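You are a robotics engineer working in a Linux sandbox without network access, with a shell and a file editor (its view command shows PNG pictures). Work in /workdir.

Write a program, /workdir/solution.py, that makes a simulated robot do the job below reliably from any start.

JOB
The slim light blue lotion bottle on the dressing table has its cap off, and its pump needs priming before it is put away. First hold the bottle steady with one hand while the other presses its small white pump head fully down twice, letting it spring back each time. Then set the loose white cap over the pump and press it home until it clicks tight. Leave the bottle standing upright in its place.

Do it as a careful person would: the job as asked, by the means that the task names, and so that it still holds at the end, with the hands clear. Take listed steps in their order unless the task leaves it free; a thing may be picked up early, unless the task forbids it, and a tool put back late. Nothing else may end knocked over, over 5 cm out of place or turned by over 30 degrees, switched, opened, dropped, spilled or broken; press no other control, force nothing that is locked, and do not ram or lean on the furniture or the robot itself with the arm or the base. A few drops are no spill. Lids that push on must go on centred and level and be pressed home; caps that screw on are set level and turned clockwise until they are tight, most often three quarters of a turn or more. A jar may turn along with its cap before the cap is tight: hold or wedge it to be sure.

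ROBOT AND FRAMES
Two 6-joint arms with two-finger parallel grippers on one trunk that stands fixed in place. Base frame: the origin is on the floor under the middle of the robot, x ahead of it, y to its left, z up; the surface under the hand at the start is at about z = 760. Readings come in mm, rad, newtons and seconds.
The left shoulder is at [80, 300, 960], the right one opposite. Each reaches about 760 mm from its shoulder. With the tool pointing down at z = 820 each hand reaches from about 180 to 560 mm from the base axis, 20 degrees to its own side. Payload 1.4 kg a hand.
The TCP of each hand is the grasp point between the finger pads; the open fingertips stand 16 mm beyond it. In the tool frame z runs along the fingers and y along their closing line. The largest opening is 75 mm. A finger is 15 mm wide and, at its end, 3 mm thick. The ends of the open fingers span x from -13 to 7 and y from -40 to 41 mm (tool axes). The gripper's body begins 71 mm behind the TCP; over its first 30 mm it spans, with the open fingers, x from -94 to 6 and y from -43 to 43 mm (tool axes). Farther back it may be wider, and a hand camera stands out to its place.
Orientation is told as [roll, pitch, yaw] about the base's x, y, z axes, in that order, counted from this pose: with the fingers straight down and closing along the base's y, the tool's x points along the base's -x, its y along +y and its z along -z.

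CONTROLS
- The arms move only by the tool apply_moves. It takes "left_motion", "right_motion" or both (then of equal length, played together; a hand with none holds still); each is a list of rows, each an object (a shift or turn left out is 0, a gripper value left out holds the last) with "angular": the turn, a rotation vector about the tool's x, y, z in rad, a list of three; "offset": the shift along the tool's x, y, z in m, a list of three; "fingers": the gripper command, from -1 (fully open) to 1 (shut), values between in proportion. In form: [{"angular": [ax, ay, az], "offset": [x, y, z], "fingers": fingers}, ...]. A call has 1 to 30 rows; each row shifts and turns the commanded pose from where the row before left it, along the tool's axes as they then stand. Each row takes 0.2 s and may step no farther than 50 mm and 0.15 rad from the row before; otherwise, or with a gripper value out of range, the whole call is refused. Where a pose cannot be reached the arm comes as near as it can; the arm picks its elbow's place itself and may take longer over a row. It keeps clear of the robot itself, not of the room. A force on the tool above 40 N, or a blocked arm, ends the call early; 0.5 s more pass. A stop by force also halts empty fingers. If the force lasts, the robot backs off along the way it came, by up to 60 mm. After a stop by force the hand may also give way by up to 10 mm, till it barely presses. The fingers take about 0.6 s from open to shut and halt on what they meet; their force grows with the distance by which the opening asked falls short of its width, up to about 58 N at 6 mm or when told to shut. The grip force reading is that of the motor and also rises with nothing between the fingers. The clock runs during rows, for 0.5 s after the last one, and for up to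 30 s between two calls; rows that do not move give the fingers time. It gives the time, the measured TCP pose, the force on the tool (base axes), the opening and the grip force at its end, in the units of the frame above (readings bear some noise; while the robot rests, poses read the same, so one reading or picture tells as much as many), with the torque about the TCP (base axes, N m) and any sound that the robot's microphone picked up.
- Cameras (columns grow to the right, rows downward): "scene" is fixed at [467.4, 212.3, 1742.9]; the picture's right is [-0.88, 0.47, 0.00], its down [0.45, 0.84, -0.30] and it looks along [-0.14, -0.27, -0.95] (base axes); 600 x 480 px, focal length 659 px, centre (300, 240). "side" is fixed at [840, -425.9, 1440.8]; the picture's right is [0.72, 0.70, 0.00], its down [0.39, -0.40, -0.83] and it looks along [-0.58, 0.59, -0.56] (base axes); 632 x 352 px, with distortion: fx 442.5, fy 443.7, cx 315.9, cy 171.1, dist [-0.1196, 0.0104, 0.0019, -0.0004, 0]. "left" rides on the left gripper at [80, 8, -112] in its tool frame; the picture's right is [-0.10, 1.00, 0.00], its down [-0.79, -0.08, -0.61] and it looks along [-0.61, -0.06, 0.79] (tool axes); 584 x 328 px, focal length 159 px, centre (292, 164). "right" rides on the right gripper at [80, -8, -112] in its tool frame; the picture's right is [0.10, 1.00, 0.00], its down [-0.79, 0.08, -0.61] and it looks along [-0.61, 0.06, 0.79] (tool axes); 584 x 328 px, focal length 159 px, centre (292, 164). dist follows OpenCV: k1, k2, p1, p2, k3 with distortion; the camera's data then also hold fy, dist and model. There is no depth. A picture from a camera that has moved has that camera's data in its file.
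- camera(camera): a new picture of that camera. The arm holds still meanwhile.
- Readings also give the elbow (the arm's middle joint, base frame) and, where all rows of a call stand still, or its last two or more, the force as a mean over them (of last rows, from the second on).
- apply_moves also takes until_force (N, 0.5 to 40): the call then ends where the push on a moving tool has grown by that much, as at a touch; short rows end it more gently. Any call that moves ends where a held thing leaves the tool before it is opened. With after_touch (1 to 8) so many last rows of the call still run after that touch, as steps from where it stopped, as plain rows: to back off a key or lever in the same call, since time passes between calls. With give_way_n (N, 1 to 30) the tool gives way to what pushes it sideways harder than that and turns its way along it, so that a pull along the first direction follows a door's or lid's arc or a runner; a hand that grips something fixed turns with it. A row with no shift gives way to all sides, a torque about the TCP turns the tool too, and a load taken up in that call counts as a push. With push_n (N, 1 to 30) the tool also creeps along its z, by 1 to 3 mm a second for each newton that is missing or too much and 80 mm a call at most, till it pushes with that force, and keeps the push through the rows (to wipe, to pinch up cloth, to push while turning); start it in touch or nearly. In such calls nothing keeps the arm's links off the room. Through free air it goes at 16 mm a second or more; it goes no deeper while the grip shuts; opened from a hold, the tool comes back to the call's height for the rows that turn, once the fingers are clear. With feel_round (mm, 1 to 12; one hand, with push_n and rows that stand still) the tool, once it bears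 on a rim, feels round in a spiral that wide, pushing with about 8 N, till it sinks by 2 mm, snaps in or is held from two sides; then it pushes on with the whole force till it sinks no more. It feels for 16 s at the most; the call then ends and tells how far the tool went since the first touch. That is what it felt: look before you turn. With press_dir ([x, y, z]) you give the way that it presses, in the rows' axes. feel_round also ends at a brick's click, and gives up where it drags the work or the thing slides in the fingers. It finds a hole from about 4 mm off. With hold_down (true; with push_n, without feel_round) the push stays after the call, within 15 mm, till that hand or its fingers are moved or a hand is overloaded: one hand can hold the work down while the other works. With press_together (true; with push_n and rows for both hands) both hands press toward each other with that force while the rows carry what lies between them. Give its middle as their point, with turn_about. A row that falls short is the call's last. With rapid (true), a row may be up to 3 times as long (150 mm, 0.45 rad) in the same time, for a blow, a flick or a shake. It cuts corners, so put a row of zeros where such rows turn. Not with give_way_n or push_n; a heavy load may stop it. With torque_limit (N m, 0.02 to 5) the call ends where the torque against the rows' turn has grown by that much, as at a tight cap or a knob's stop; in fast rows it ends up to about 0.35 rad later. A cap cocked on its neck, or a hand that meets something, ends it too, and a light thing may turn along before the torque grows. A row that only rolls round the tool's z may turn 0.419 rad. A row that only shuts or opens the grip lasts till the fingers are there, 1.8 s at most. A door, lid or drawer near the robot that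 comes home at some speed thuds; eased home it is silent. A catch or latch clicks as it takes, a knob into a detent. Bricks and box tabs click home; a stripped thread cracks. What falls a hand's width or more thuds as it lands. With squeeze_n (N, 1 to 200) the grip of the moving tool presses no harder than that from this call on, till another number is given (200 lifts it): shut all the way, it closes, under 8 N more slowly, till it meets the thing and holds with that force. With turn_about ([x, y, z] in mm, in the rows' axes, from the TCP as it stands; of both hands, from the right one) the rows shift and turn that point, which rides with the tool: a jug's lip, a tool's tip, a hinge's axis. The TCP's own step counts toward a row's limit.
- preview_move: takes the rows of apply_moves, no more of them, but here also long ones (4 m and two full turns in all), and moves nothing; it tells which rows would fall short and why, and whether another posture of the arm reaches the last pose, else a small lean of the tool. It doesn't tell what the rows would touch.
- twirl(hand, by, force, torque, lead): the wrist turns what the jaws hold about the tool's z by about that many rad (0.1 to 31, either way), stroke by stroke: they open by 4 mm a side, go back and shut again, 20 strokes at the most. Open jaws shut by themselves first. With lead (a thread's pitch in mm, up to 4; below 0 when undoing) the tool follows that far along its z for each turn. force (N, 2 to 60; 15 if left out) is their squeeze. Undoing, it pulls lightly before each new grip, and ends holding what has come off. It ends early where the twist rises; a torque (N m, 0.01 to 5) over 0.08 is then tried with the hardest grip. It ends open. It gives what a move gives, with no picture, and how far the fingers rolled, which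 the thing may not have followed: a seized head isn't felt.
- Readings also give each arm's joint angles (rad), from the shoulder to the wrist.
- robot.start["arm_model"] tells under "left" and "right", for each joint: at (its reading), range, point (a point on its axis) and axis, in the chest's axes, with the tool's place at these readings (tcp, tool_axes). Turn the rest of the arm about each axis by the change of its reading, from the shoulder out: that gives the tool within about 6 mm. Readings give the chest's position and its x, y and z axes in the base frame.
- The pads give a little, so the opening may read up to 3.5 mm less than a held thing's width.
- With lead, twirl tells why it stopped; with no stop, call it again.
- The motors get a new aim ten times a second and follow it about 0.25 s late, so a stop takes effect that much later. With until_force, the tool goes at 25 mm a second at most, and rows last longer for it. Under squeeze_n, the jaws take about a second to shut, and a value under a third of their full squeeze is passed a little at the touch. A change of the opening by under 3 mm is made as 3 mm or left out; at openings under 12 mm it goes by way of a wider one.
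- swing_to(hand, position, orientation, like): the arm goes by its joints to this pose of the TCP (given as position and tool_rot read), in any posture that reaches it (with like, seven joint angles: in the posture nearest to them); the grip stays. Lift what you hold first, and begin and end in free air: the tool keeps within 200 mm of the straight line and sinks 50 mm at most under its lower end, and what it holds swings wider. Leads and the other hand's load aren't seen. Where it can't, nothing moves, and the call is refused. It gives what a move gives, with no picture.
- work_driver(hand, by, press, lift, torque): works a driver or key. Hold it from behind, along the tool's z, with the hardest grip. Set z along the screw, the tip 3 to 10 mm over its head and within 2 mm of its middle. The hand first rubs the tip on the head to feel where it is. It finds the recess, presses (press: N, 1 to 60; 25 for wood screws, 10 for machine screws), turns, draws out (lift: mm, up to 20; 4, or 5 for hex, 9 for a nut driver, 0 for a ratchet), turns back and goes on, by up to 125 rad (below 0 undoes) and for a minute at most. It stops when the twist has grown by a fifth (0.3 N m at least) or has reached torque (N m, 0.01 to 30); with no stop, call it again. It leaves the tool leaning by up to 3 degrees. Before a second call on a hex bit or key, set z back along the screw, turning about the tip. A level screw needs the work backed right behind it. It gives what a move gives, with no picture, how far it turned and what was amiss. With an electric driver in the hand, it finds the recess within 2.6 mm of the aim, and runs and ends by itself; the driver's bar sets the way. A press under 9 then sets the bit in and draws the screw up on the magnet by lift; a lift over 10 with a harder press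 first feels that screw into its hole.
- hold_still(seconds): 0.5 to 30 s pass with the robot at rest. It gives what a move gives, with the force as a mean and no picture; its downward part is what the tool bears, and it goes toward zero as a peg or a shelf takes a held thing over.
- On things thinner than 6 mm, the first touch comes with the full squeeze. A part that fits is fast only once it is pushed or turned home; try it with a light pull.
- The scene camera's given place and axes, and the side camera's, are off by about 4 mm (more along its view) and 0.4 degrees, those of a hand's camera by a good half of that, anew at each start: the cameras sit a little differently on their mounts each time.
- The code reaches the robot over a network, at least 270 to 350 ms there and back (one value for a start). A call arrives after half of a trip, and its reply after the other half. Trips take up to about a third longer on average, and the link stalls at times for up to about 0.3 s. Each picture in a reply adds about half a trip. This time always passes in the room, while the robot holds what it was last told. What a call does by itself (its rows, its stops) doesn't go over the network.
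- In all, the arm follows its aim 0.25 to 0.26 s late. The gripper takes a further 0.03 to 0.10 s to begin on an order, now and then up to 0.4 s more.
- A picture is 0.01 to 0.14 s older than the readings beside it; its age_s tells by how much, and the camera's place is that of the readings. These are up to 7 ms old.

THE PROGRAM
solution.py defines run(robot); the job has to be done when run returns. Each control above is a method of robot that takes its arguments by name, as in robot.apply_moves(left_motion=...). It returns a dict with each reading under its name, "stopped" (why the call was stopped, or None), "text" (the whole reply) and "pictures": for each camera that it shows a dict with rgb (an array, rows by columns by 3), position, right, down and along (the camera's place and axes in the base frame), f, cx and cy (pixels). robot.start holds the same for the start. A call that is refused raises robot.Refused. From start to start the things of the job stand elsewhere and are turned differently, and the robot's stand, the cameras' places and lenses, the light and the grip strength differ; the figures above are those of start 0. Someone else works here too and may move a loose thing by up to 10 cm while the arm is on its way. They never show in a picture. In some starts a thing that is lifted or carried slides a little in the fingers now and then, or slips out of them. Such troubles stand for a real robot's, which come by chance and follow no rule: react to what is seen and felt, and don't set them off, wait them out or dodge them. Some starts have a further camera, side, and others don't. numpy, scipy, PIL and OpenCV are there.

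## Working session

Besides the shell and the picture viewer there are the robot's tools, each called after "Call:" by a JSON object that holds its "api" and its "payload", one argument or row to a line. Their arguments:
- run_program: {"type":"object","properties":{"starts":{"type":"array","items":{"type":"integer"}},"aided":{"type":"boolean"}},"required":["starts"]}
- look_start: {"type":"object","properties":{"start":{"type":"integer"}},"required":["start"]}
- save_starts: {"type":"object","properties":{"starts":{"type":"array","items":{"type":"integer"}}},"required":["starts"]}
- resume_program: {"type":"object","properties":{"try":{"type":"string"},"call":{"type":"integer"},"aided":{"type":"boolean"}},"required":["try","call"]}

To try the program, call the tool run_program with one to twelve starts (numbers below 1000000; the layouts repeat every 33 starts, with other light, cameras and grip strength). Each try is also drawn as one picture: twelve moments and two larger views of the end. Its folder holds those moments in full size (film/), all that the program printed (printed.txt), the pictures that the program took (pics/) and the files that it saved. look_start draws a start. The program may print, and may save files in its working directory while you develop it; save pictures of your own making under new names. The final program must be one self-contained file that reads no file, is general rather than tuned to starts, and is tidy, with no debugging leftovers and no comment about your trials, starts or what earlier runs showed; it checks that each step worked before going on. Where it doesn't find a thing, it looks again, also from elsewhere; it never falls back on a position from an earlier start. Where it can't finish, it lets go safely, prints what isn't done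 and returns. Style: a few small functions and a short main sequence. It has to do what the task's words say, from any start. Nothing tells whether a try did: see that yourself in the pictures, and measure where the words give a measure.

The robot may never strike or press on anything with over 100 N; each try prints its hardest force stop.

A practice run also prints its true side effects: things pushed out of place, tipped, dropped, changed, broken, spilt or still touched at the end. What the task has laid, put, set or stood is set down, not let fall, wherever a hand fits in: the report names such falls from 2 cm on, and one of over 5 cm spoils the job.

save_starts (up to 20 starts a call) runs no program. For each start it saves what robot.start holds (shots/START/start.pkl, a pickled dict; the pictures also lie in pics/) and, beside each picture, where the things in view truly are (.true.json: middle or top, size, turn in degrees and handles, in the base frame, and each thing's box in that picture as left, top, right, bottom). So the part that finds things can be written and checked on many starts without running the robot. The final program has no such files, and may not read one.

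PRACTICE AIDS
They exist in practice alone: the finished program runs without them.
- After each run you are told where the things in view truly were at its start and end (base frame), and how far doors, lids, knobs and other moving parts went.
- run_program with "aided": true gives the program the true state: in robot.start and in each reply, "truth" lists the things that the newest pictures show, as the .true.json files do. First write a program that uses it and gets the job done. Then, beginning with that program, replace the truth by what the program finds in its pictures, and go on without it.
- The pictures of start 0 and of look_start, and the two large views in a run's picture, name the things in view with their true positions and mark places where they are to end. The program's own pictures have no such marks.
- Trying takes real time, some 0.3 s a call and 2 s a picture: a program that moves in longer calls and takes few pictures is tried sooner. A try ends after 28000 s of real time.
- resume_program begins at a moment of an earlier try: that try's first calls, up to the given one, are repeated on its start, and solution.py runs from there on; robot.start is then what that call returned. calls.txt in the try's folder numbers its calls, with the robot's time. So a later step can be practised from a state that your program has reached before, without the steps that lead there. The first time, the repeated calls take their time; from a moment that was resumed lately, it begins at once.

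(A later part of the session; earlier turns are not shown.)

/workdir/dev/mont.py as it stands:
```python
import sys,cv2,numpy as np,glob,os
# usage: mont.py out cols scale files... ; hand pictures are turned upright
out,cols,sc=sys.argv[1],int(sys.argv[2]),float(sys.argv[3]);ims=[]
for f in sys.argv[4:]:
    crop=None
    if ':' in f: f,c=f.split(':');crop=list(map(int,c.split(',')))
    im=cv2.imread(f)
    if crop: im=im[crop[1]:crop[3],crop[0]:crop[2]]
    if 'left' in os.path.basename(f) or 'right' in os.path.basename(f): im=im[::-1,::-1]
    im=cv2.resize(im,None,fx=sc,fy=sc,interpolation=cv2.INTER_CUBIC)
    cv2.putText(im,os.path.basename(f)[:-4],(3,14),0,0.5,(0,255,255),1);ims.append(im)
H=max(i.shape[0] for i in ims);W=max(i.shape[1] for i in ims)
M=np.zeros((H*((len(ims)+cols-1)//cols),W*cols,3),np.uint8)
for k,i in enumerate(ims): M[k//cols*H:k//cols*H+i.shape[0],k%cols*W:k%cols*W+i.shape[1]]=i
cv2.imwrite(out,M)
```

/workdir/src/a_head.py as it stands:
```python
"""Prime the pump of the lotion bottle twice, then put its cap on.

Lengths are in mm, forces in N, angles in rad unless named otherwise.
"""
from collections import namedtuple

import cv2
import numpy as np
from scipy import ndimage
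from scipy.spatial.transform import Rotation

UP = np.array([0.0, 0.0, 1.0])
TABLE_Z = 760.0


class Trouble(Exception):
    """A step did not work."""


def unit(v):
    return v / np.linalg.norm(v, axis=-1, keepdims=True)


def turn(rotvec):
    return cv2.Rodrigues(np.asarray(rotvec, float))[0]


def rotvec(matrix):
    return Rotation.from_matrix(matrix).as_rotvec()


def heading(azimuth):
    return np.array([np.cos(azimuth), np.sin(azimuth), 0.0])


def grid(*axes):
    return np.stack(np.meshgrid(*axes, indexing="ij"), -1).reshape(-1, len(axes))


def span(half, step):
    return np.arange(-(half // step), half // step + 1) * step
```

Call:
{"api": "run_program", "payload": {
  "starts": [0,2,5,7],
  "aided": true
}}

```text
start 0: the program ran to its end; ended at 89 s after 63 calls; force stops 0; side effects: none; picture: runs/012_start0/film.png
truly, at the start (base frame, mm): face lotion bottle middle [477.0, 45.0, 818.0], turned -167.0 degrees; face lotion bottle pump middle [477.0, 45.0, 886.0], slid to -0.0 (shut 0.0, open 4.0); face lotion bottle cap middle [490.0, 100.0, 775.0], turned -90.0 degrees; expired clay mask jar lid middle [690.0, 240.0, 798.0], turned -90.0 degrees; honey cream jar lid middle [675.0, 415.0, 797.0], turned -75.0 degrees; expired clay mask jar middle [690.0, 240.0, 781.0], turned -90.0 degrees; honey cream jar middle [675.0, 415.0, 780.0], turned -75.0 degrees; aloe cream jar lid middle [710.0, 330.0, 803.0], turned -15.0 degrees; aloe cream jar middle [710.0, 330.0, 782.0], turned -15.0 degrees; lip balm stick cap middle [690.0, 160.0, 816.0], turned -90.0 degrees; lip balm stick middle [690.0, 160.0, 792.0], turned -90.0 degrees; shea butter jar lid middle [728.0, 389.0, 795.0], turned -16.0 degrees; shea butter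 jar middle [728.0, 389.0, 779.0], turned -16.0 degrees; give-away box middle [750.0, -270.0, 805.0], turned -92.0 degrees; enzyme mask jar lid middle [752.0, 294.0, 783.0], turned 5.0 degrees; lip balm stick cap middle [710.0, 110.0, 816.0], turned -70.0 degrees
truly, at the end (base frame, mm): face lotion bottle middle [477.0, 44.0, 818.0], turned -167.0 degrees; face lotion bottle pump middle [477.0, 44.0, 886.0], slid to -0.0 (shut 0.0, open 4.0); face lotion bottle cap middle [490.0, 100.0, 775.0], turned -90.0 degrees; honey cream jar lid middle [675.0, 415.0, 797.0], turned -75.0 degrees; honey cream jar middle [675.0, 415.0, 780.0], turned -75.0 degrees; aloe cream jar lid middle [710.0, 330.0, 803.0], turned -15.0 degrees; expired clay mask jar lid middle [690.0, 240.0, 798.0], turned -90.0 degrees; expired clay mask jar middle [690.0, 240.0, 781.0], turned -90.0 degrees; aloe cream jar middle [710.0, 330.0, 782.0], turned -15.0 degrees; shea butter jar lid middle [728.0, 389.0, 795.0], turned -16.0 degrees; lip balm stick cap middle [690.0, 160.0, 816.0], turned -90.0 degrees; sleep cream jar lid middle [710.0, 495.0, 797.0], turned -132.0 degrees; shea butter jar middle [728.0, 389.0, 779.0], turned -16.0 degrees; sleep cream jar middle [710.0, 495.0, 781.0], turned -132.0 degrees; lip balm stick middle [690.0, 160.0, 792.0], turned -90.0 degrees; retinol cream jar lid middle [407.0, 729.0, 794.0], turned 0.0 degrees
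truly, parts that move: face lotion bottle pump slides from 0 (shut) to 4 (open) mm: -0 at the start, -0 to 4 on the way, -0 at the end
Not done: the bottle is not to be seen

start 2: the program ran to its end; ended at 176 s after 130 calls; force stops 0; side effects: pile face lotion/cap is still touched; picture: runs/012_start2/film.png
truly, at the start (base frame, mm): face lotion bottle middle [369.0, -144.0, 818.0], turned 135.0 degrees; face lotion bottle pump middle [369.0, -144.0, 886.0], slid to -0.0 (shut 0.0, open 4.0); honey cream jar lid middle [625.0, 365.0, 797.0], turned -75.0 degrees; honey cream jar middle [625.0, 365.0, 780.0], turned -75.0 degrees; aloe cream jar lid middle [660.0, 280.0, 803.0], turned -15.0 degrees; face lotion bottle cap middle [440.0, 50.0, 775.0], turned -90.0 degrees; expired clay mask jar lid middle [640.0, 190.0, 798.0], turned -90.0 degrees; aloe cream jar middle [660.0, 280.0, 782.0], turned -15.0 degrees; expired clay mask jar middle [640.0, 190.0, 781.0], turned -90.0 degrees; shea butter jar lid middle [678.0, 339.0, 795.0], turned -16.0 degrees; shea butter jar middle [678.0, 339.0, 779.0], turned -16.0 degrees; sleep cream jar lid middle [660.0, 445.0, 797.0], turned -132.0 degrees; give-away box middle [700.0, -320.0, 805.0], turned -92.0 degrees; lip balm stick cap middle [640.0, 110.0, 816.0], turned -90.0 degrees; sleep cream jar middle [660.0, 445.0, 781.0], turned -132.0 degrees; lip balm stick middle [640.0, 110.0, 792.0], turned -90.0 degrees
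truly, at the end (base frame, mm): face lotion bottle middle [366.0, -135.0, 818.0], turned 135.0 degrees; face lotion bottle pump middle [366.0, -135.0, 886.0], slid to -0.0 (shut 0.0, open 4.0); face lotion bottle cap middle [366.0, -135.0, 886.0], turned -123.0 degrees; square bin middle [690.0, -80.0, 787.0], turned -87.0 degrees; lip balm stick cap middle [660.0, 60.0, 816.0], turned -70.0 degrees; lip balm stick middle [660.0, 60.0, 792.0], turned -70.0 degrees; lip balm stick cap middle [640.0, 110.0, 816.0], turned -90.0 degrees; give-away box middle [700.0, -320.0, 805.0], turned -92.0 degrees; lip balm stick middle [640.0, 110.0, 792.0], turned -90.0 degrees; cooling gel jar lid middle [717.0, 57.0, 798.0], turned -22.0 degrees; cooling gel jar middle [717.0, 57.0, 780.0], turned -22.0 degrees; expired clay mask jar lid middle [640.0, 190.0, 798.0], turned -90.0 degrees; expired clay mask jar middle [640.0, 190.0, 781.0], turned -90.0 degrees; lip salve pot lid middle [705.0, 130.0, 777.0], turned -60.0 degrees; lip salve pot middle [705.0, 130.0, 769.0], turned -60.0 degrees
truly, parts that move: face lotion bottle pump slides from 0 (shut) to 4 (open) mm: -0 at the start, -0 to 4 on the way, -0 at the end
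Not done: the cap is not in the hand

start 5: the program ran to its end; ended at 212 s after 168 calls; force stops 0; side effects: pile face lotion/cap is still touched; picture: runs/012_start5/film.png
truly, at the start (base frame, mm): face lotion bottle middle [591.0, 119.0, 818.0], turned 135.0 degrees; face lotion bottle pump middle [591.0, 119.0, 886.0], slid to -0.0 (shut 0.0, open 4.0); face lotion bottle cap middle [540.0, 100.0, 775.0], turned -90.0 degrees; honey cream jar lid middle [725.0, 415.0, 797.0], turned -75.0 degrees; expired clay mask jar lid middle [740.0, 240.0, 798.0], turned -90.0 degrees; honey cream jar middle [725.0, 415.0, 780.0], turned -75.0 degrees; expired clay mask jar middle [740.0, 240.0, 781.0], turned -90.0 degrees; aloe cream jar lid middle [760.0, 330.0, 803.0], turned -15.0 degrees; lip balm stick cap middle [740.0, 160.0, 816.0], turned -90.0 degrees; aloe cream jar middle [760.0, 330.0, 782.0], turned -15.0 degrees; lip balm stick middle [740.0, 160.0, 792.0], turned -90.0 degrees; shea butter jar lid middle [778.0, 389.0, 795.0], turned -16.0 degrees; shea butter jar middle [778.0, 389.0, 779.0], turned -16.0 degrees; give-away box middle [800.0, -270.0, 805.0], turned -92.0 degrees; lip balm stick cap middle [760.0, 110.0, 816.0], turned -70.0 degrees; enzyme mask jar lid middle [802.0, 294.0, 783.0], turned 5.0 degrees
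truly, at the end (base frame, mm): face lotion bottle middle [569.0, 127.0, 818.0], turned 133.0 degrees; face lotion bottle pump middle [569.0, 127.0, 887.0], slid to -0.0 (shut 0.0, open 4.0); face lotion bottle cap middle [577.0, 124.0, 888.0], turned -131.0 degrees; lip balm stick cap middle [740.0, 160.0, 816.0], turned -90.0 degrees; lip balm stick middle [740.0, 160.0, 792.0], turned -90.0 degrees; lip balm stick cap middle [760.0, 110.0, 816.0], turned -70.0 degrees; lip balm stick middle [760.0, 110.0, 792.0], turned -70.0 degrees; expired clay mask jar lid middle [740.0, 240.0, 798.0], turned -90.0 degrees; expired clay mask jar middle [740.0, 240.0, 781.0], turned -90.0 degrees; cooling gel jar lid middle [817.0, 107.0, 798.0], turned -22.0 degrees; lip salve pot lid middle [805.0, 180.0, 777.0], turned -60.0 degrees; lip salve pot middle [805.0, 180.0, 769.0], turned -60.0 degrees; cooling gel jar middle [817.0, 107.0, 780.0], turned -22.0 degrees; square bin middle [790.0, -30.0, 787.0], turned -87.0 degrees; aloe cream jar lid middle [760.0, 330.0, 803.0], turned -15.0 degrees; aloe cream jar middle [760.0, 330.0, 782.0], turned -15.0 degrees
truly, parts that move: face lotion bottle pump slides from 0 (shut) to 4 (open) mm: -0 at the start, -0 to 4 on the way, -0 at the end
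Not done: the left hand was stopped in row 15 (left hand): the arm was blocked (hand on something outside); the commanded pose is now the measured one

start 7: the program ran to its end; ended at 40 s after 24 calls; force stops 0; side effects: pile face lotion is still touched; picture: runs/012_start7/film.png
truly, at the start (base frame, mm): face lotion bottle middle [550.0, 9.0, 818.0], turned -19.0 degrees; face lotion bottle pump middle [550.0, 9.0, 886.0], slid to -0.0 (shut 0.0, open 4.0); honey cream jar lid middle [625.0, 365.0, 797.0], turned -75.0 degrees; honey cream jar middle [625.0, 365.0, 780.0], turned -75.0 degrees; face lotion bottle cap middle [440.0, 50.0, 775.0], turned -90.0 degrees; aloe cream jar lid middle [660.0, 280.0, 803.0], turned -15.0 degrees; expired clay mask jar lid middle [640.0, 190.0, 798.0], turned -90.0 degrees; aloe cream jar middle [660.0, 280.0, 782.0], turned -15.0 degrees; expired clay mask jar middle [640.0, 190.0, 781.0], turned -90.0 degrees; shea butter jar lid middle [678.0, 339.0, 795.0], turned -16.0 degrees; shea butter jar middle [678.0, 339.0, 779.0], turned -16.0 degrees; sleep cream jar lid middle [660.0, 445.0, 797.0], turned -132.0 degrees; give-away box middle [700.0, -320.0, 805.0], turned -92.0 degrees; lip balm stick cap middle [640.0, 110.0, 816.0], turned -90.0 degrees; sleep cream jar middle [660.0, 445.0, 781.0], turned -132.0 degrees; lip balm stick middle [640.0, 110.0, 792.0], turned -90.0 degrees
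truly, at the end (base frame, mm): face lotion bottle middle [550.0, 9.0, 818.0], turned -18.0 degrees; face lotion bottle pump middle [551.0, 9.0, 887.0], slid to -0.0 (shut 0.0, open 4.0); lip balm stick cap middle [660.0, 60.0, 816.0], turned -70.0 degrees; face lotion bottle cap middle [440.0, 50.0, 775.0], turned -90.0 degrees; lip balm stick middle [660.0, 60.0, 792.0], turned -70.0 degrees; lip balm stick cap middle [640.0, 110.0, 816.0], turned -90.0 degrees; lip balm stick middle [640.0, 110.0, 792.0], turned -90.0 degrees; square bin middle [690.0, -80.0, 787.0], turned -87.0 degrees; cooling gel jar lid middle [717.0, 57.0, 798.0], turned -22.0 degrees; cooling gel jar middle [717.0, 57.0, 780.0], turned -22.0 degrees; expired clay mask jar lid middle [640.0, 190.0, 798.0], turned -90.0 degrees; lip salve pot lid middle [705.0, 130.0, 777.0], turned -60.0 degrees; lip salve pot middle [705.0, 130.0, 769.0], turned -60.0 degrees; expired clay mask jar middle [640.0, 190.0, 781.0], turned -90.0 degrees; travel bottle cap middle [770.0, 70.0, 835.0], turned -90.0 degrees; travel bottle middle [770.0, 70.0, 797.0], turned -90.0 degrees
truly, parts that move: face lotion bottle pump slides from 0 (shut) to 4 (open) mm: -0 at the start, -0 to -0 on the way, -0 at the end
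Not done: the left hand cannot reach its place
```

```bash
cd /workdir; cat > lg.sh <<'EOF'
#!/bin/bash
# usage: lg.sh run [grep pattern]
cd /workdir; grep -E "${2:-.}" runs/$1/log.txt | sed 's/  */ /g; s/\[ /[/g; s/ \]/]/g' | cut -c1-200
EOF
chmod +x lg.sh; ./lg.sh 012_start0 'PLAN|PROBE|survey|mount'; echo; ./lg.sh 012_start7 | tail -22; echo;  ./lg.sh 012_start2 | sed -n '/PLAN pick/,$p' | grep -v '^go'
```

```text
mount left [-1.8 -0.1 -0.2]
mount right [-1. 2.2 -0.3]
survey bottle 0.57 [480. 44. 760.] B [477, 45, 818] tilt 0 | P [477, 45, 886] now -0.0 | C [490, 100, 775] tilt 0
survey cap 0.81 [493.5 101. 760.]
PLAN hold left [-55. 65. 28.]
PROBE 0 tip [0.5 -0.4 0.] 141.1 F [-10.5 -8.3 -3.5]
PROBE 12 tip [-0.3 -1.2 -0.1] 129.4 F [-3.4 -3.5 8.3]
PROBE 20 tip [-0.4 -0.5 -0.] 127.0 F [-1.2 -1.1 15.1]
PROBE 30 tip [0.1 -1.4 -0.] 122.2 F [-2.4 -1.7 23.6]
PROBE 0 tip [-1. -0.9 -0.1] 145.2 F [-5.1 -3.2 -1.4]
PROBE 30 tip [1.7 2.8 0.1] 118.4 F [1.2 0.1 24.5]
PROBE 0 tip [-0.1 0.2 0.] 146.1 F [5.4 5. 1.5]
survey bottle 0.3 [480. 44. 760.] B [477, 44, 818] tilt 0 | P [477, 44, 886] now -0.0 | C [490, 100, 775] tilt 0

 truth B [550, 9, 818] tilt 0 | P [550, 9, 886] now -0.0 | C [440, 50, 775] tilt 0
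find bottle 0.86 0.85 moved [-9. -5.2 2.8] -> [545.9 13. 774.8] [-1.5 -1.6]
go right [534.4 -9.5 864.] err [3.2 0. 1.1] F [-3.5 -2.1 2.7] w 75.0 t 16.8
go right [534.4 -9.5 864.] err [1.1 1.3 1.9] F [-4.6 -1.4 4.] w 75.0 t 17.9
go right [534.4 -9.5 864.] err [1.3 -0.4 0.4] F [-1.4 -0.3 -1.5] w 75.0 t 19.0
 truth B [550, 9, 818] tilt 0 | P [550, 9, 886] now -0.0 | C [440, 50, 775] tilt 0
find bottle 0.89 0.87 moved [-1.6 2.5 0.2] -> [544.3 15.5 775.1] [-1.6 -1.5]
go right [539.8 8.8 860.8] err [0.5 0.3 -0.6] F [-3.1 -2.2 2.9] w 75.0 t 20.9
 truth B [550, 9, 818] tilt 0 | P [550, 9, 886] now -0.0 | C [440, 50, 775] tilt 0
find bottle 0.88 0.89 moved [-0.5 0.5 -0.5] -> [543.9 16. 774.5] [-1.4 -1.7]
fingers right 0 32.7
 truth B [550, 9, 818] tilt 0 | P [551, 9, 887] now -0.0 | C [440, 50, 775] tilt 0
find bottle 0.86 0.88 moved [-0.1 -0.1 0.] -> [543.8 15.9 774.6] [-1.1 -1.7]
fingers left 0 0.9
go left [496. 90.6 964.8] err [0.6 -2.3 1.2] F [-6. 2.6 -2.] w 0.9 t 35.0
 truth B [550, 9, 818] tilt 0 | P [551, 9, 887] now -0.0 | C [440, 50, 775] tilt 0
find bottle 0.43 0.57 moved [-6.4 -11.3 -21.3] -> [544.6 0.7 738.7] [5.6 -3.5]
go left [536.5 25.6 912.7] err [-0.9 4.1 -7.5] F [6.5 -3.1 2.4] w 0.9 t 37.4
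go left [536.5 25.6 912.7] err [0. 0. 2.] F [1.9 -0.9 1.2] w 0.9 t 38.6
 truth B [550, 9, 818] tilt 0 | P [551, 9, 887] now -0.0 | C [440, 50, 775] tilt 0
find bottle 0.41 0.67 moved [-1.1 7.3 7.3] -> [543.4 7.9 745.9] [4.7 -2.7]
END B [550, 9, 818] tilt 0 | P [551, 9, 887] now -0.0 | C [440, 50, 775] tilt 0

PLAN pick left [-30. 36.]
fingers left 50 51.2
 truth B [366, -144, 818] tilt 0 | P [366, -144, 886] now -0.0 | C [440, 50, 775] tilt 0
find bottle 0.63 0.78 moved [17. 12.3 4.9] -> [384. -129.7 764.9] [-2.7 -3.8]
 truth B [366, -144, 818] tilt 0 | P [366, -144, 886] now -0.0 | C [440, 50, 775] tilt 0
find cap 0.52 0.92 moved [-7.7 5.6 -26.2] -> [449.9 71.9 755.1] [-2.7 -3.8]
 truth B [366, -144, 818] tilt 0 | P [366, -144, 886] now -0.0 | C [440, 50, 775] tilt 0
find cap 0.34 0.93 moved [-1.2 -16.8 -1.7] -> [448.7 55.1 753.4] [-2.7 -3.8]
 truth B [366, -144, 818] tilt 0 | P [366, -144, 886] now -0.0 | C [440, 50, 775] tilt 0
find cap 0.48 0.67 moved [-5.7 -2. 6.] -> [443. 53.1 759.5] [-2.7 -3.8]
 truth B [366, -144, 818] tilt 0 | P [366, -144, 886] now -0.0 | C [440, 50, 775] tilt 0
find cap 0.39 0.7 moved [3.1 -2.3 -1.8] -> [446.1 50.8 757.6] [-2.7 -3.8]
 truth B [366, -144, 818] tilt 0 | P [366, -144, 886] now -0.0 | C [440, 50, 775] tilt 0
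find cap 0.46 0.7 moved [-1.5 0.8 1.] -> [444.6 51.5 758.6] [-2.7 -3.8]
 truth B [366, -144, 818] tilt 0 | P [366, -144, 886] now -0.0 | C [440, 50, 775] tilt 0
find cap 0.47 0.74 moved [1.8 -0.7 -0.7] -> [446.4 50.9 758.] [-2.7 -3.8]
 truth B [366, -144, 818] tilt 0 | P [366, -144, 886] now -0.0 | C [440, 50, 775] tilt 0
find cap 0.5 0.64 moved [2.8 -1.4 -2.1] -> [449.2 49.4 755.9] [-2.7 -3.8]
fingers left 0 24.4
 truth B [366, -144, 818] tilt 0 | P [366, -144, 886] now -0.0 | C [435, 33, 939] tilt 0
find cap 0.42 0.82 moved [-6.8 2.4 4.8] -> [438.3 37.9 925.8] [-3.9 -2.1]
grip [17.5 -0.8 17.3] 34.1
PLAN cap [-60. 34.1]
 truth B [366, -144, 818] tilt 0 | P [366, -144, 886] now -0.0 | C [323, -73, 954] tilt 4
find bottle 0.57 0.72 moved [1.9 -4.5 -15.6] -> [385.9 -134.2 749.3] [-1.4 -5.2]
 truth B [366, -144, 818] tilt 0 | P [366, -144, 886] now -0.0 | C [358, -123, 916] tilt 6
find bottle 0.59 0.72 moved [-4.5 -1.7 6.7] -> [381.4 -135.8 756.] [-1.9 -4.5]
 truth B [366, -144, 818] tilt 0 | P [366, -144, 886] now -0.0 | C [371, -152, 906] tilt 5
find bottle 0.57 0.65 moved [0.8 -1.8 -0.4] -> [382.2 -137.7 755.6] [-2.9 -3.]
 truth B [366, -144, 818] tilt 0 | P [366, -144, 886] now -0.0 | C [369, -150, 904] tilt 4
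find bottle 0.6 0.68 moved [0.3 -0.3 -0.1] -> [382.5 -137.9 755.5] [-2.9 -2.9]
 truth B [366, -144, 818] tilt 0 | P [366, -144, 886] now -0.0 | C [369, -150, 904] tilt 4
find bottle 0.59 0.67 moved [0.1 0. 0.1] -> [382.6 -137.9 755.6] [-3. -2.9]
find cap 0.42 0.51 moved [3.7 -5.9 -5.3] -> [379.1 -151. 890.1] [-4.3 -5.8]
grip [14.6 -0.9 25.5] 35.8
RIM [3.7 -6.4 -0.1] 135.0
 truth B [366, -144, 818] tilt 0 | P [366, -144, 886] now -0.0 | C [364, -143, 892] tilt 3
find bottle 0.61 0.66 moved [-0.3 -0.3 1.1] -> [382.3 -138.2 756.7] [-3.1 -2.5]
find cap 0.46 0.58 moved [0.1 0.6 0.2] -> [375.3 -143.3 877.8] [-4.1 -7.3]
grip [14.9 -0.4 25.2] 37.3
RIM [-0.4 0.3 -0.] 121.4
PUSH 0 0 False
 truth B [370, -148, 819] tilt 5 | P [373, -152, 887] now -0.0 | C [371, -152, 892] tilt 0
PUSH 0 6 False
 truth B [370, -146, 819] tilt 4 | P [375, -148, 887] now -0.0 | C [373, -148, 891] tilt 2
PUSH 0 12 False
 truth B [370, -146, 819] tilt 4 | P [375, -149, 887] now -0.0 | C [373, -149, 891] tilt 2
PUSH 0 20 False
 truth B [368, -141, 818] tilt 0 | P [368, -141, 886] now -0.0 | C [368, -140, 886] tilt 1
PUSH 0 30 False
 truth B [368, -140, 818] tilt 0 | P [368, -140, 886] now -0.0 | C [368, -140, 886] tilt 1
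relaxed [1.3 -1.4 -0.2]
 truth B [366, -135, 818] tilt 0 | P [366, -135, 886] now -0.0 | C [366, -135, 886] tilt 1
find bottle 0.62 0.64 moved [-0.9 8.1 0.6] -> [381.5 -130.2 757.3] [-3.3 -2.4]
find cap 0.24 0.63 moved [5.7 -15. -1.8] -> [382.6 -149.3 855.2] [-4.1 -9.5]
END B [366, -135, 818] tilt 0 | P [366, -135, 886] now -0.0 | C [366, -135, 886] tilt 1
```

```bash
cd /workdir; python3 dev/show.py runs/012_start2 $(seq 16 35); ./lg.sh 012_start5 | sed -n '/PLAN pick/,$p' | grep -v '^go' | grep -v 'find bottle' | tail -62
```

```text
PLAN pick left [20. 48.]
fingers left 50 49.9
 truth B [590, 120, 818] tilt 0 | P [590, 120, 886] now -0.0 | C [540, 100, 775] tilt 0
 truth B [590, 120, 818] tilt 0 | P [590, 120, 886] now -0.0 | C [540, 100, 775] tilt 0
find cap 0.53 0.83 moved [-2.7 0.2 -0.4] -> [537.5 91.9 760.9] [-0.3 1.2]
 truth B [590, 120, 818] tilt 0 | P [590, 120, 886] now -0.0 | C [540, 100, 775] tilt 0
find cap 0.47 0.79 moved [4.7 5. -1.2] -> [542.2 96.9 759.8] [-0.3 1.2]
 truth B [590, 120, 818] tilt 0 | P [590, 120, 886] now -0.0 | C [540, 100, 775] tilt 0
find cap 0.41 0.76 moved [0.1 1.1 0.2] -> [542.3 98.1 759.9] [-0.3 1.2]
 truth B [590, 120, 818] tilt 0 | P [590, 120, 886] now -0.0 | C [540, 100, 775] tilt 0
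find cap 0.46 0.8 moved [-0.4 -0.7 0.3] -> [541.9 97.4 760.2] [-0.3 1.2]
fingers left 0 24.0
 truth B [590, 120, 818] tilt 0 | P [590, 120, 886] now -0.0 | C [540, 100, 940] tilt 0
find cap 0.65 0.87 moved [-1.3 0.4 0.2] -> [541.8 99.3 926.1] [0.8 0.7]
grip [19. -1. 16.3] 48.4
PLAN cap [-20. 48.4]
 truth B [590, 120, 818] tilt 0 | P [590, 120, 886] now -0.0 | C [503, 149, 944] tilt 1
 truth B [590, 120, 818] tilt 0 | P [590, 120, 886] now -0.0 | C [555, 132, 934] tilt 1
 truth B [590, 120, 818] tilt 0 | P [590, 120, 886] now -0.0 | C [588, 120, 913] tilt 0
 truth B [590, 120, 818] tilt 0 | P [590, 120, 886] now -0.0 | C [590, 122, 912] tilt 0
 truth B [590, 120, 818] tilt 0 | P [590, 120, 886] now -0.0 | C [588, 123, 916] tilt 1
 truth B [590, 120, 818] tilt 0 | P [590, 120, 886] now -0.0 | C [588, 123, 916] tilt 1
find cap 0.57 0.7 moved [-1.2 1.5 -0.1] -> [588.5 123.6 904.4] [1.4 1.2]
grip [20.1 0. 15.1] 50.7
RIM [-1.2 2. -0.1] 139.8
 truth B [590, 120, 818] tilt 0 | P [590, 120, 886] now -0.0 | C [590, 122, 900] tilt 2
find cap 0.52 0.74 moved [-0.6 0.2 0.2] -> [589.4 121.3 888.4] [1. 0.9]
grip [20.3 -0. 14.4] 51.3
RIM [0.7 1.7 -0.] 127.9
PUSH 0 0 False
 truth B [593, 119, 818] tilt 0 | P [593, 119, 886] now -0.0 | C [595, 118, 891] tilt 3
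PUSH 0 6 False
 truth B [593, 119, 818] tilt 0 | P [593, 119, 886] now -0.0 | C [596, 118, 891] tilt 1
PUSH 0 12 False
 truth B [593, 119, 818] tilt 0 | P [593, 119, 886] now -0.0 | C [597, 117, 890] tilt 6
PUSH 0 20 False
 truth B [582, 122, 818] tilt 0 | P [582, 122, 886] now -0.0 | C [588, 120, 886] tilt 24
 TEXT ['stops so far: 1', 'stopped in row 15 (left hand): the arm was blocked (hand on something outside); the commanded pose is now the measured one']
END B [569, 127, 818] tilt 1 | P [570, 127, 887] now -0.0 | C [577, 124, 889] tilt 20
```

View /tmp/m.png

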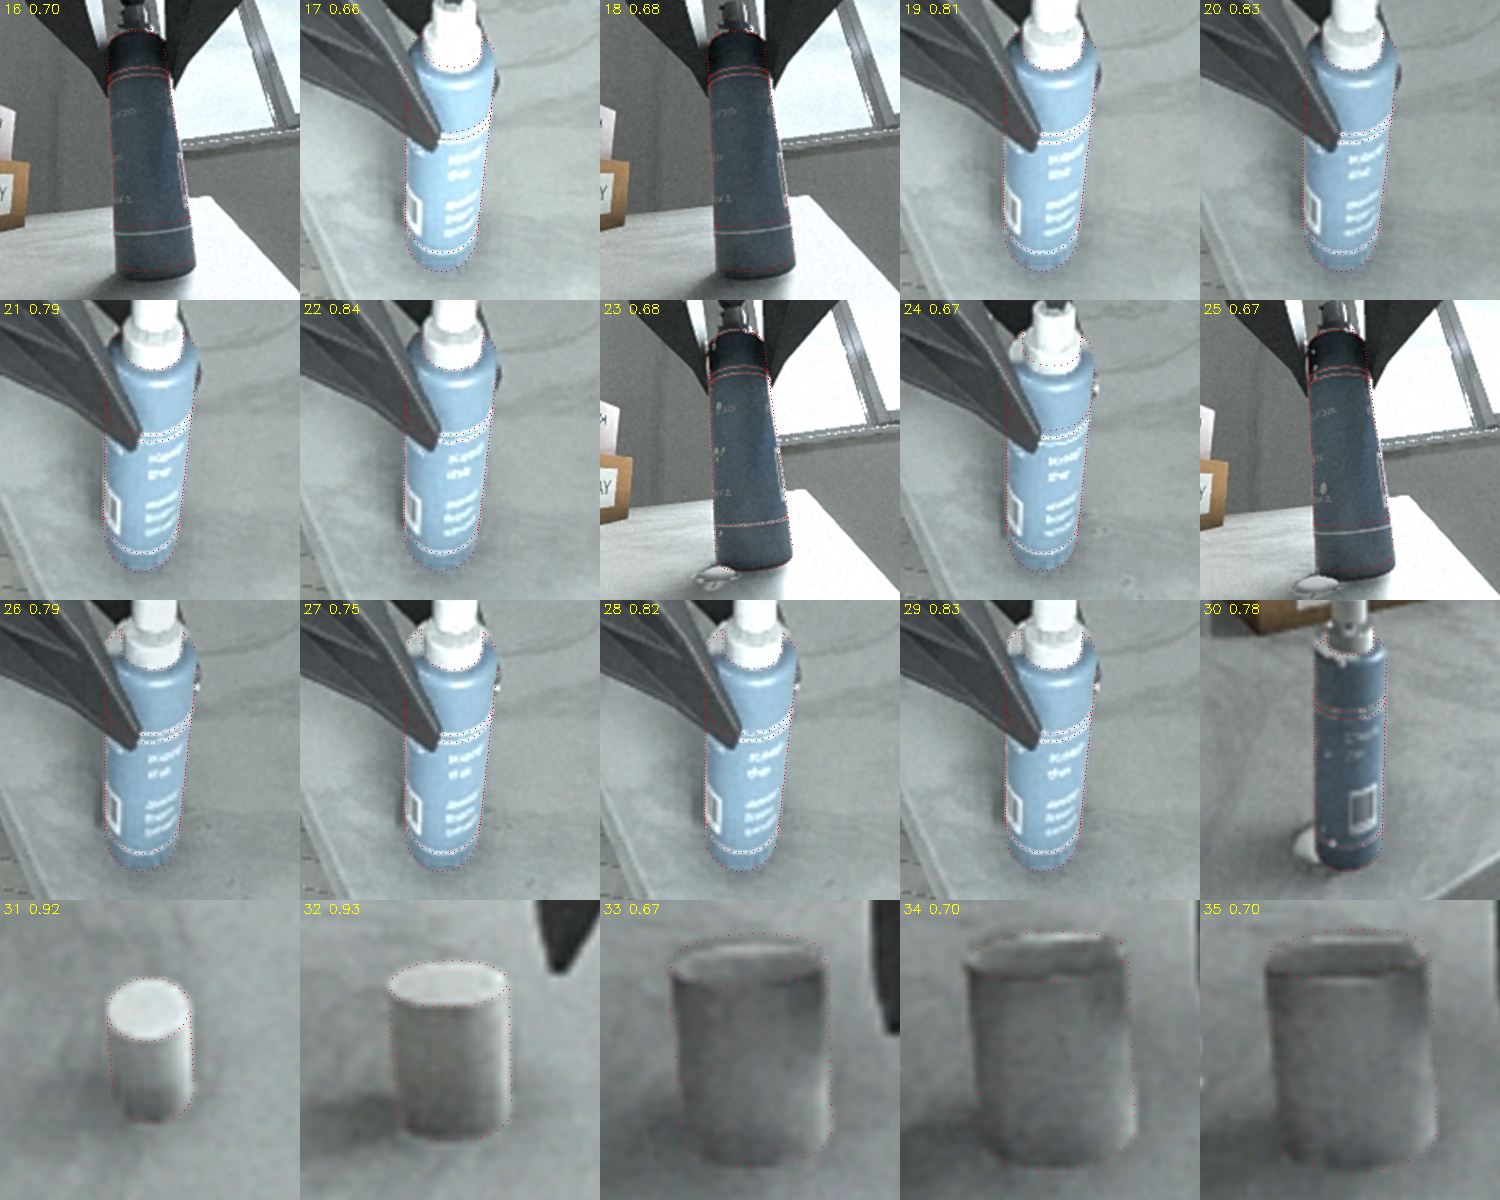

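```bash
cd /workdir; ./lg.sh 012_start2 | tail -28 | grep -v find;  ./lg.sh 012_start5 | tail -22 | grep -v find; P=runs/012_start2/pics; python3 dev/mont.py /tmp/m.png 5 3 $(ls $P/*_left.png | tail -10 | sed 's/$/:235,70,335,200/')  $(ls runs/012_start5/pics/*_left.png | tail -5 | sed 's/$/:235,70,335,200/')
```

```text
go left [374.1 -143.1 907.6] err [0.1 -0.7 1.] F [-0.7 1. -0.7] w 24.4 t 149.0
go left [374.1 -143.1 907.6] err [0.9 -0.1 0.7] F [-0.8 0.4 0.3] w 24.4 t 150.3
 truth B [366, -144, 818] tilt 0 | P [366, -144, 886] now -0.0 | C [364, -143, 892] tilt 3
grip [14.9 -0.4 25.2] 37.3
RIM [-0.4 0.3 -0.] 121.4
go left [373.7 -143. 906.6] err [-0.3 0.7 0.1] F [-1.7 1.8 -1.1] w 24.4 t 152.0
go left [374.4 -142.4 892.6] err [-5.4 8. -13.3] F [1.4 -2.1 3.5] w 24.4 t 154.3
PUSH 0 0 False
 truth B [370, -148, 819] tilt 5 | P [373, -152, 887] now -0.0 | C [371, -152, 892] tilt 0
go left [374.4 -142.4 892.6] err [-6.3 5. -11.2] F [-0.5 1.8 8.6] w 24.4 t 157.6
PUSH 0 6 False
 truth B [370, -146, 819] tilt 4 | P [375, -148, 887] now -0.0 | C [373, -148, 891] tilt 2
go left [374.4 -142.4 892.6] err [-4.7 4.4 -9.6] F [0. 0.7 13.1] w 24.4 t 160.7
PUSH 0 12 False
 truth B [370, -146, 819] tilt 4 | P [375, -149, 887] now -0.0 | C [373, -149, 891] tilt 2
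go left [374.4 -142.4 892.6] err [-0.1 -6.5 11.7] F [0.1 -1.2 18.2] w 24.4 t 164.9
PUSH 0 20 False
 truth B [368, -141, 818] tilt 0 | P [368, -141, 886] now -0.0 | C [368, -140, 886] tilt 1
go left [374.4 -142.4 892.6] err [1.2 -9.6 18.] F [1.5 -2. 24.8] w 24.4 t 168.4
PUSH 0 30 False
 truth B [368, -140, 818] tilt 0 | P [368, -140, 886] now -0.0 | C [368, -140, 886] tilt 1
relaxed [1.3 -1.4 -0.2]
 truth B [366, -135, 818] tilt 0 | P [366, -135, 886] now -0.0 | C [366, -135, 886] tilt 1
END B [366, -135, 818] tilt 0 | P [366, -135, 886] now -0.0 | C [366, -135, 886] tilt 1
grip [20.3 -0. 14.4] 51.3
RIM [0.7 1.7 -0.] 127.9
go left [590.7 119.2 906.4] err [-1.1 -1. -0.8] F [-1.4 1.1 0.9] w 24.0 t 189.4
go left [590.7 119.2 906.4] err [-0.1 0.9 -1.1] F [-0.7 0.1 0.6] w 24.0 t 190.6
go left [590.7 119.2 906.4] err [-0.3 -0.2 -1.] F [-3.2 1.1 0.8] w 24.0 t 191.6
go left [590.7 119.2 906.4] err [0.5 -0. 1.1] F [0.8 -0.5 -0.5] w 24.0 t 192.6
go left [590.7 119.2 906.4] err [1.1 -1.1 1.2] F [-6.7 2.7 -1.2] w 24.0 t 193.8
go left [591.2 118.8 892.4] err [-4.4 2.2 -11.4] F [-1.2 0.6 3.9] w 24.0 t 195.8
PUSH 0 0 False
 truth B [593, 119, 818] tilt 0 | P [593, 119, 886] now -0.0 | C [595, 118, 891] tilt 3
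go left [591.2 118.8 892.4] err [-4.7 1.7 -8.9] F [-1.1 0.6 7.6] w 24.0 t 199.4
PUSH 0 6 False
 truth B [593, 119, 818] tilt 0 | P [593, 119, 886] now -0.0 | C [596, 118, 891] tilt 1
go left [591.2 118.8 892.4] err [-5.1 2.5 -4.8] F [-0.8 1. 13.] w 24.2 t 202.7
PUSH 0 12 False
 truth B [593, 119, 818] tilt 0 | P [593, 119, 886] now -0.0 | C [597, 117, 890] tilt 6
go left [591.2 118.8 892.4] err [4.2 0.2 8.4] F [1.5 0.1 16.9] w 24.2 t 206.5
PUSH 0 20 False
 truth B [582, 122, 818] tilt 0 | P [582, 122, 886] now -0.0 | C [588, 120, 886] tilt 24
 TEXT ['stops so far: 1', 'stopped in row 15 (left hand): the arm was blocked (hand on something outside); the commanded pose is now the measured one']
END B [569, 127, 818] tilt 1 | P [570, 127, 887] now -0.0 | C [577, 124, 889] tilt 20
```

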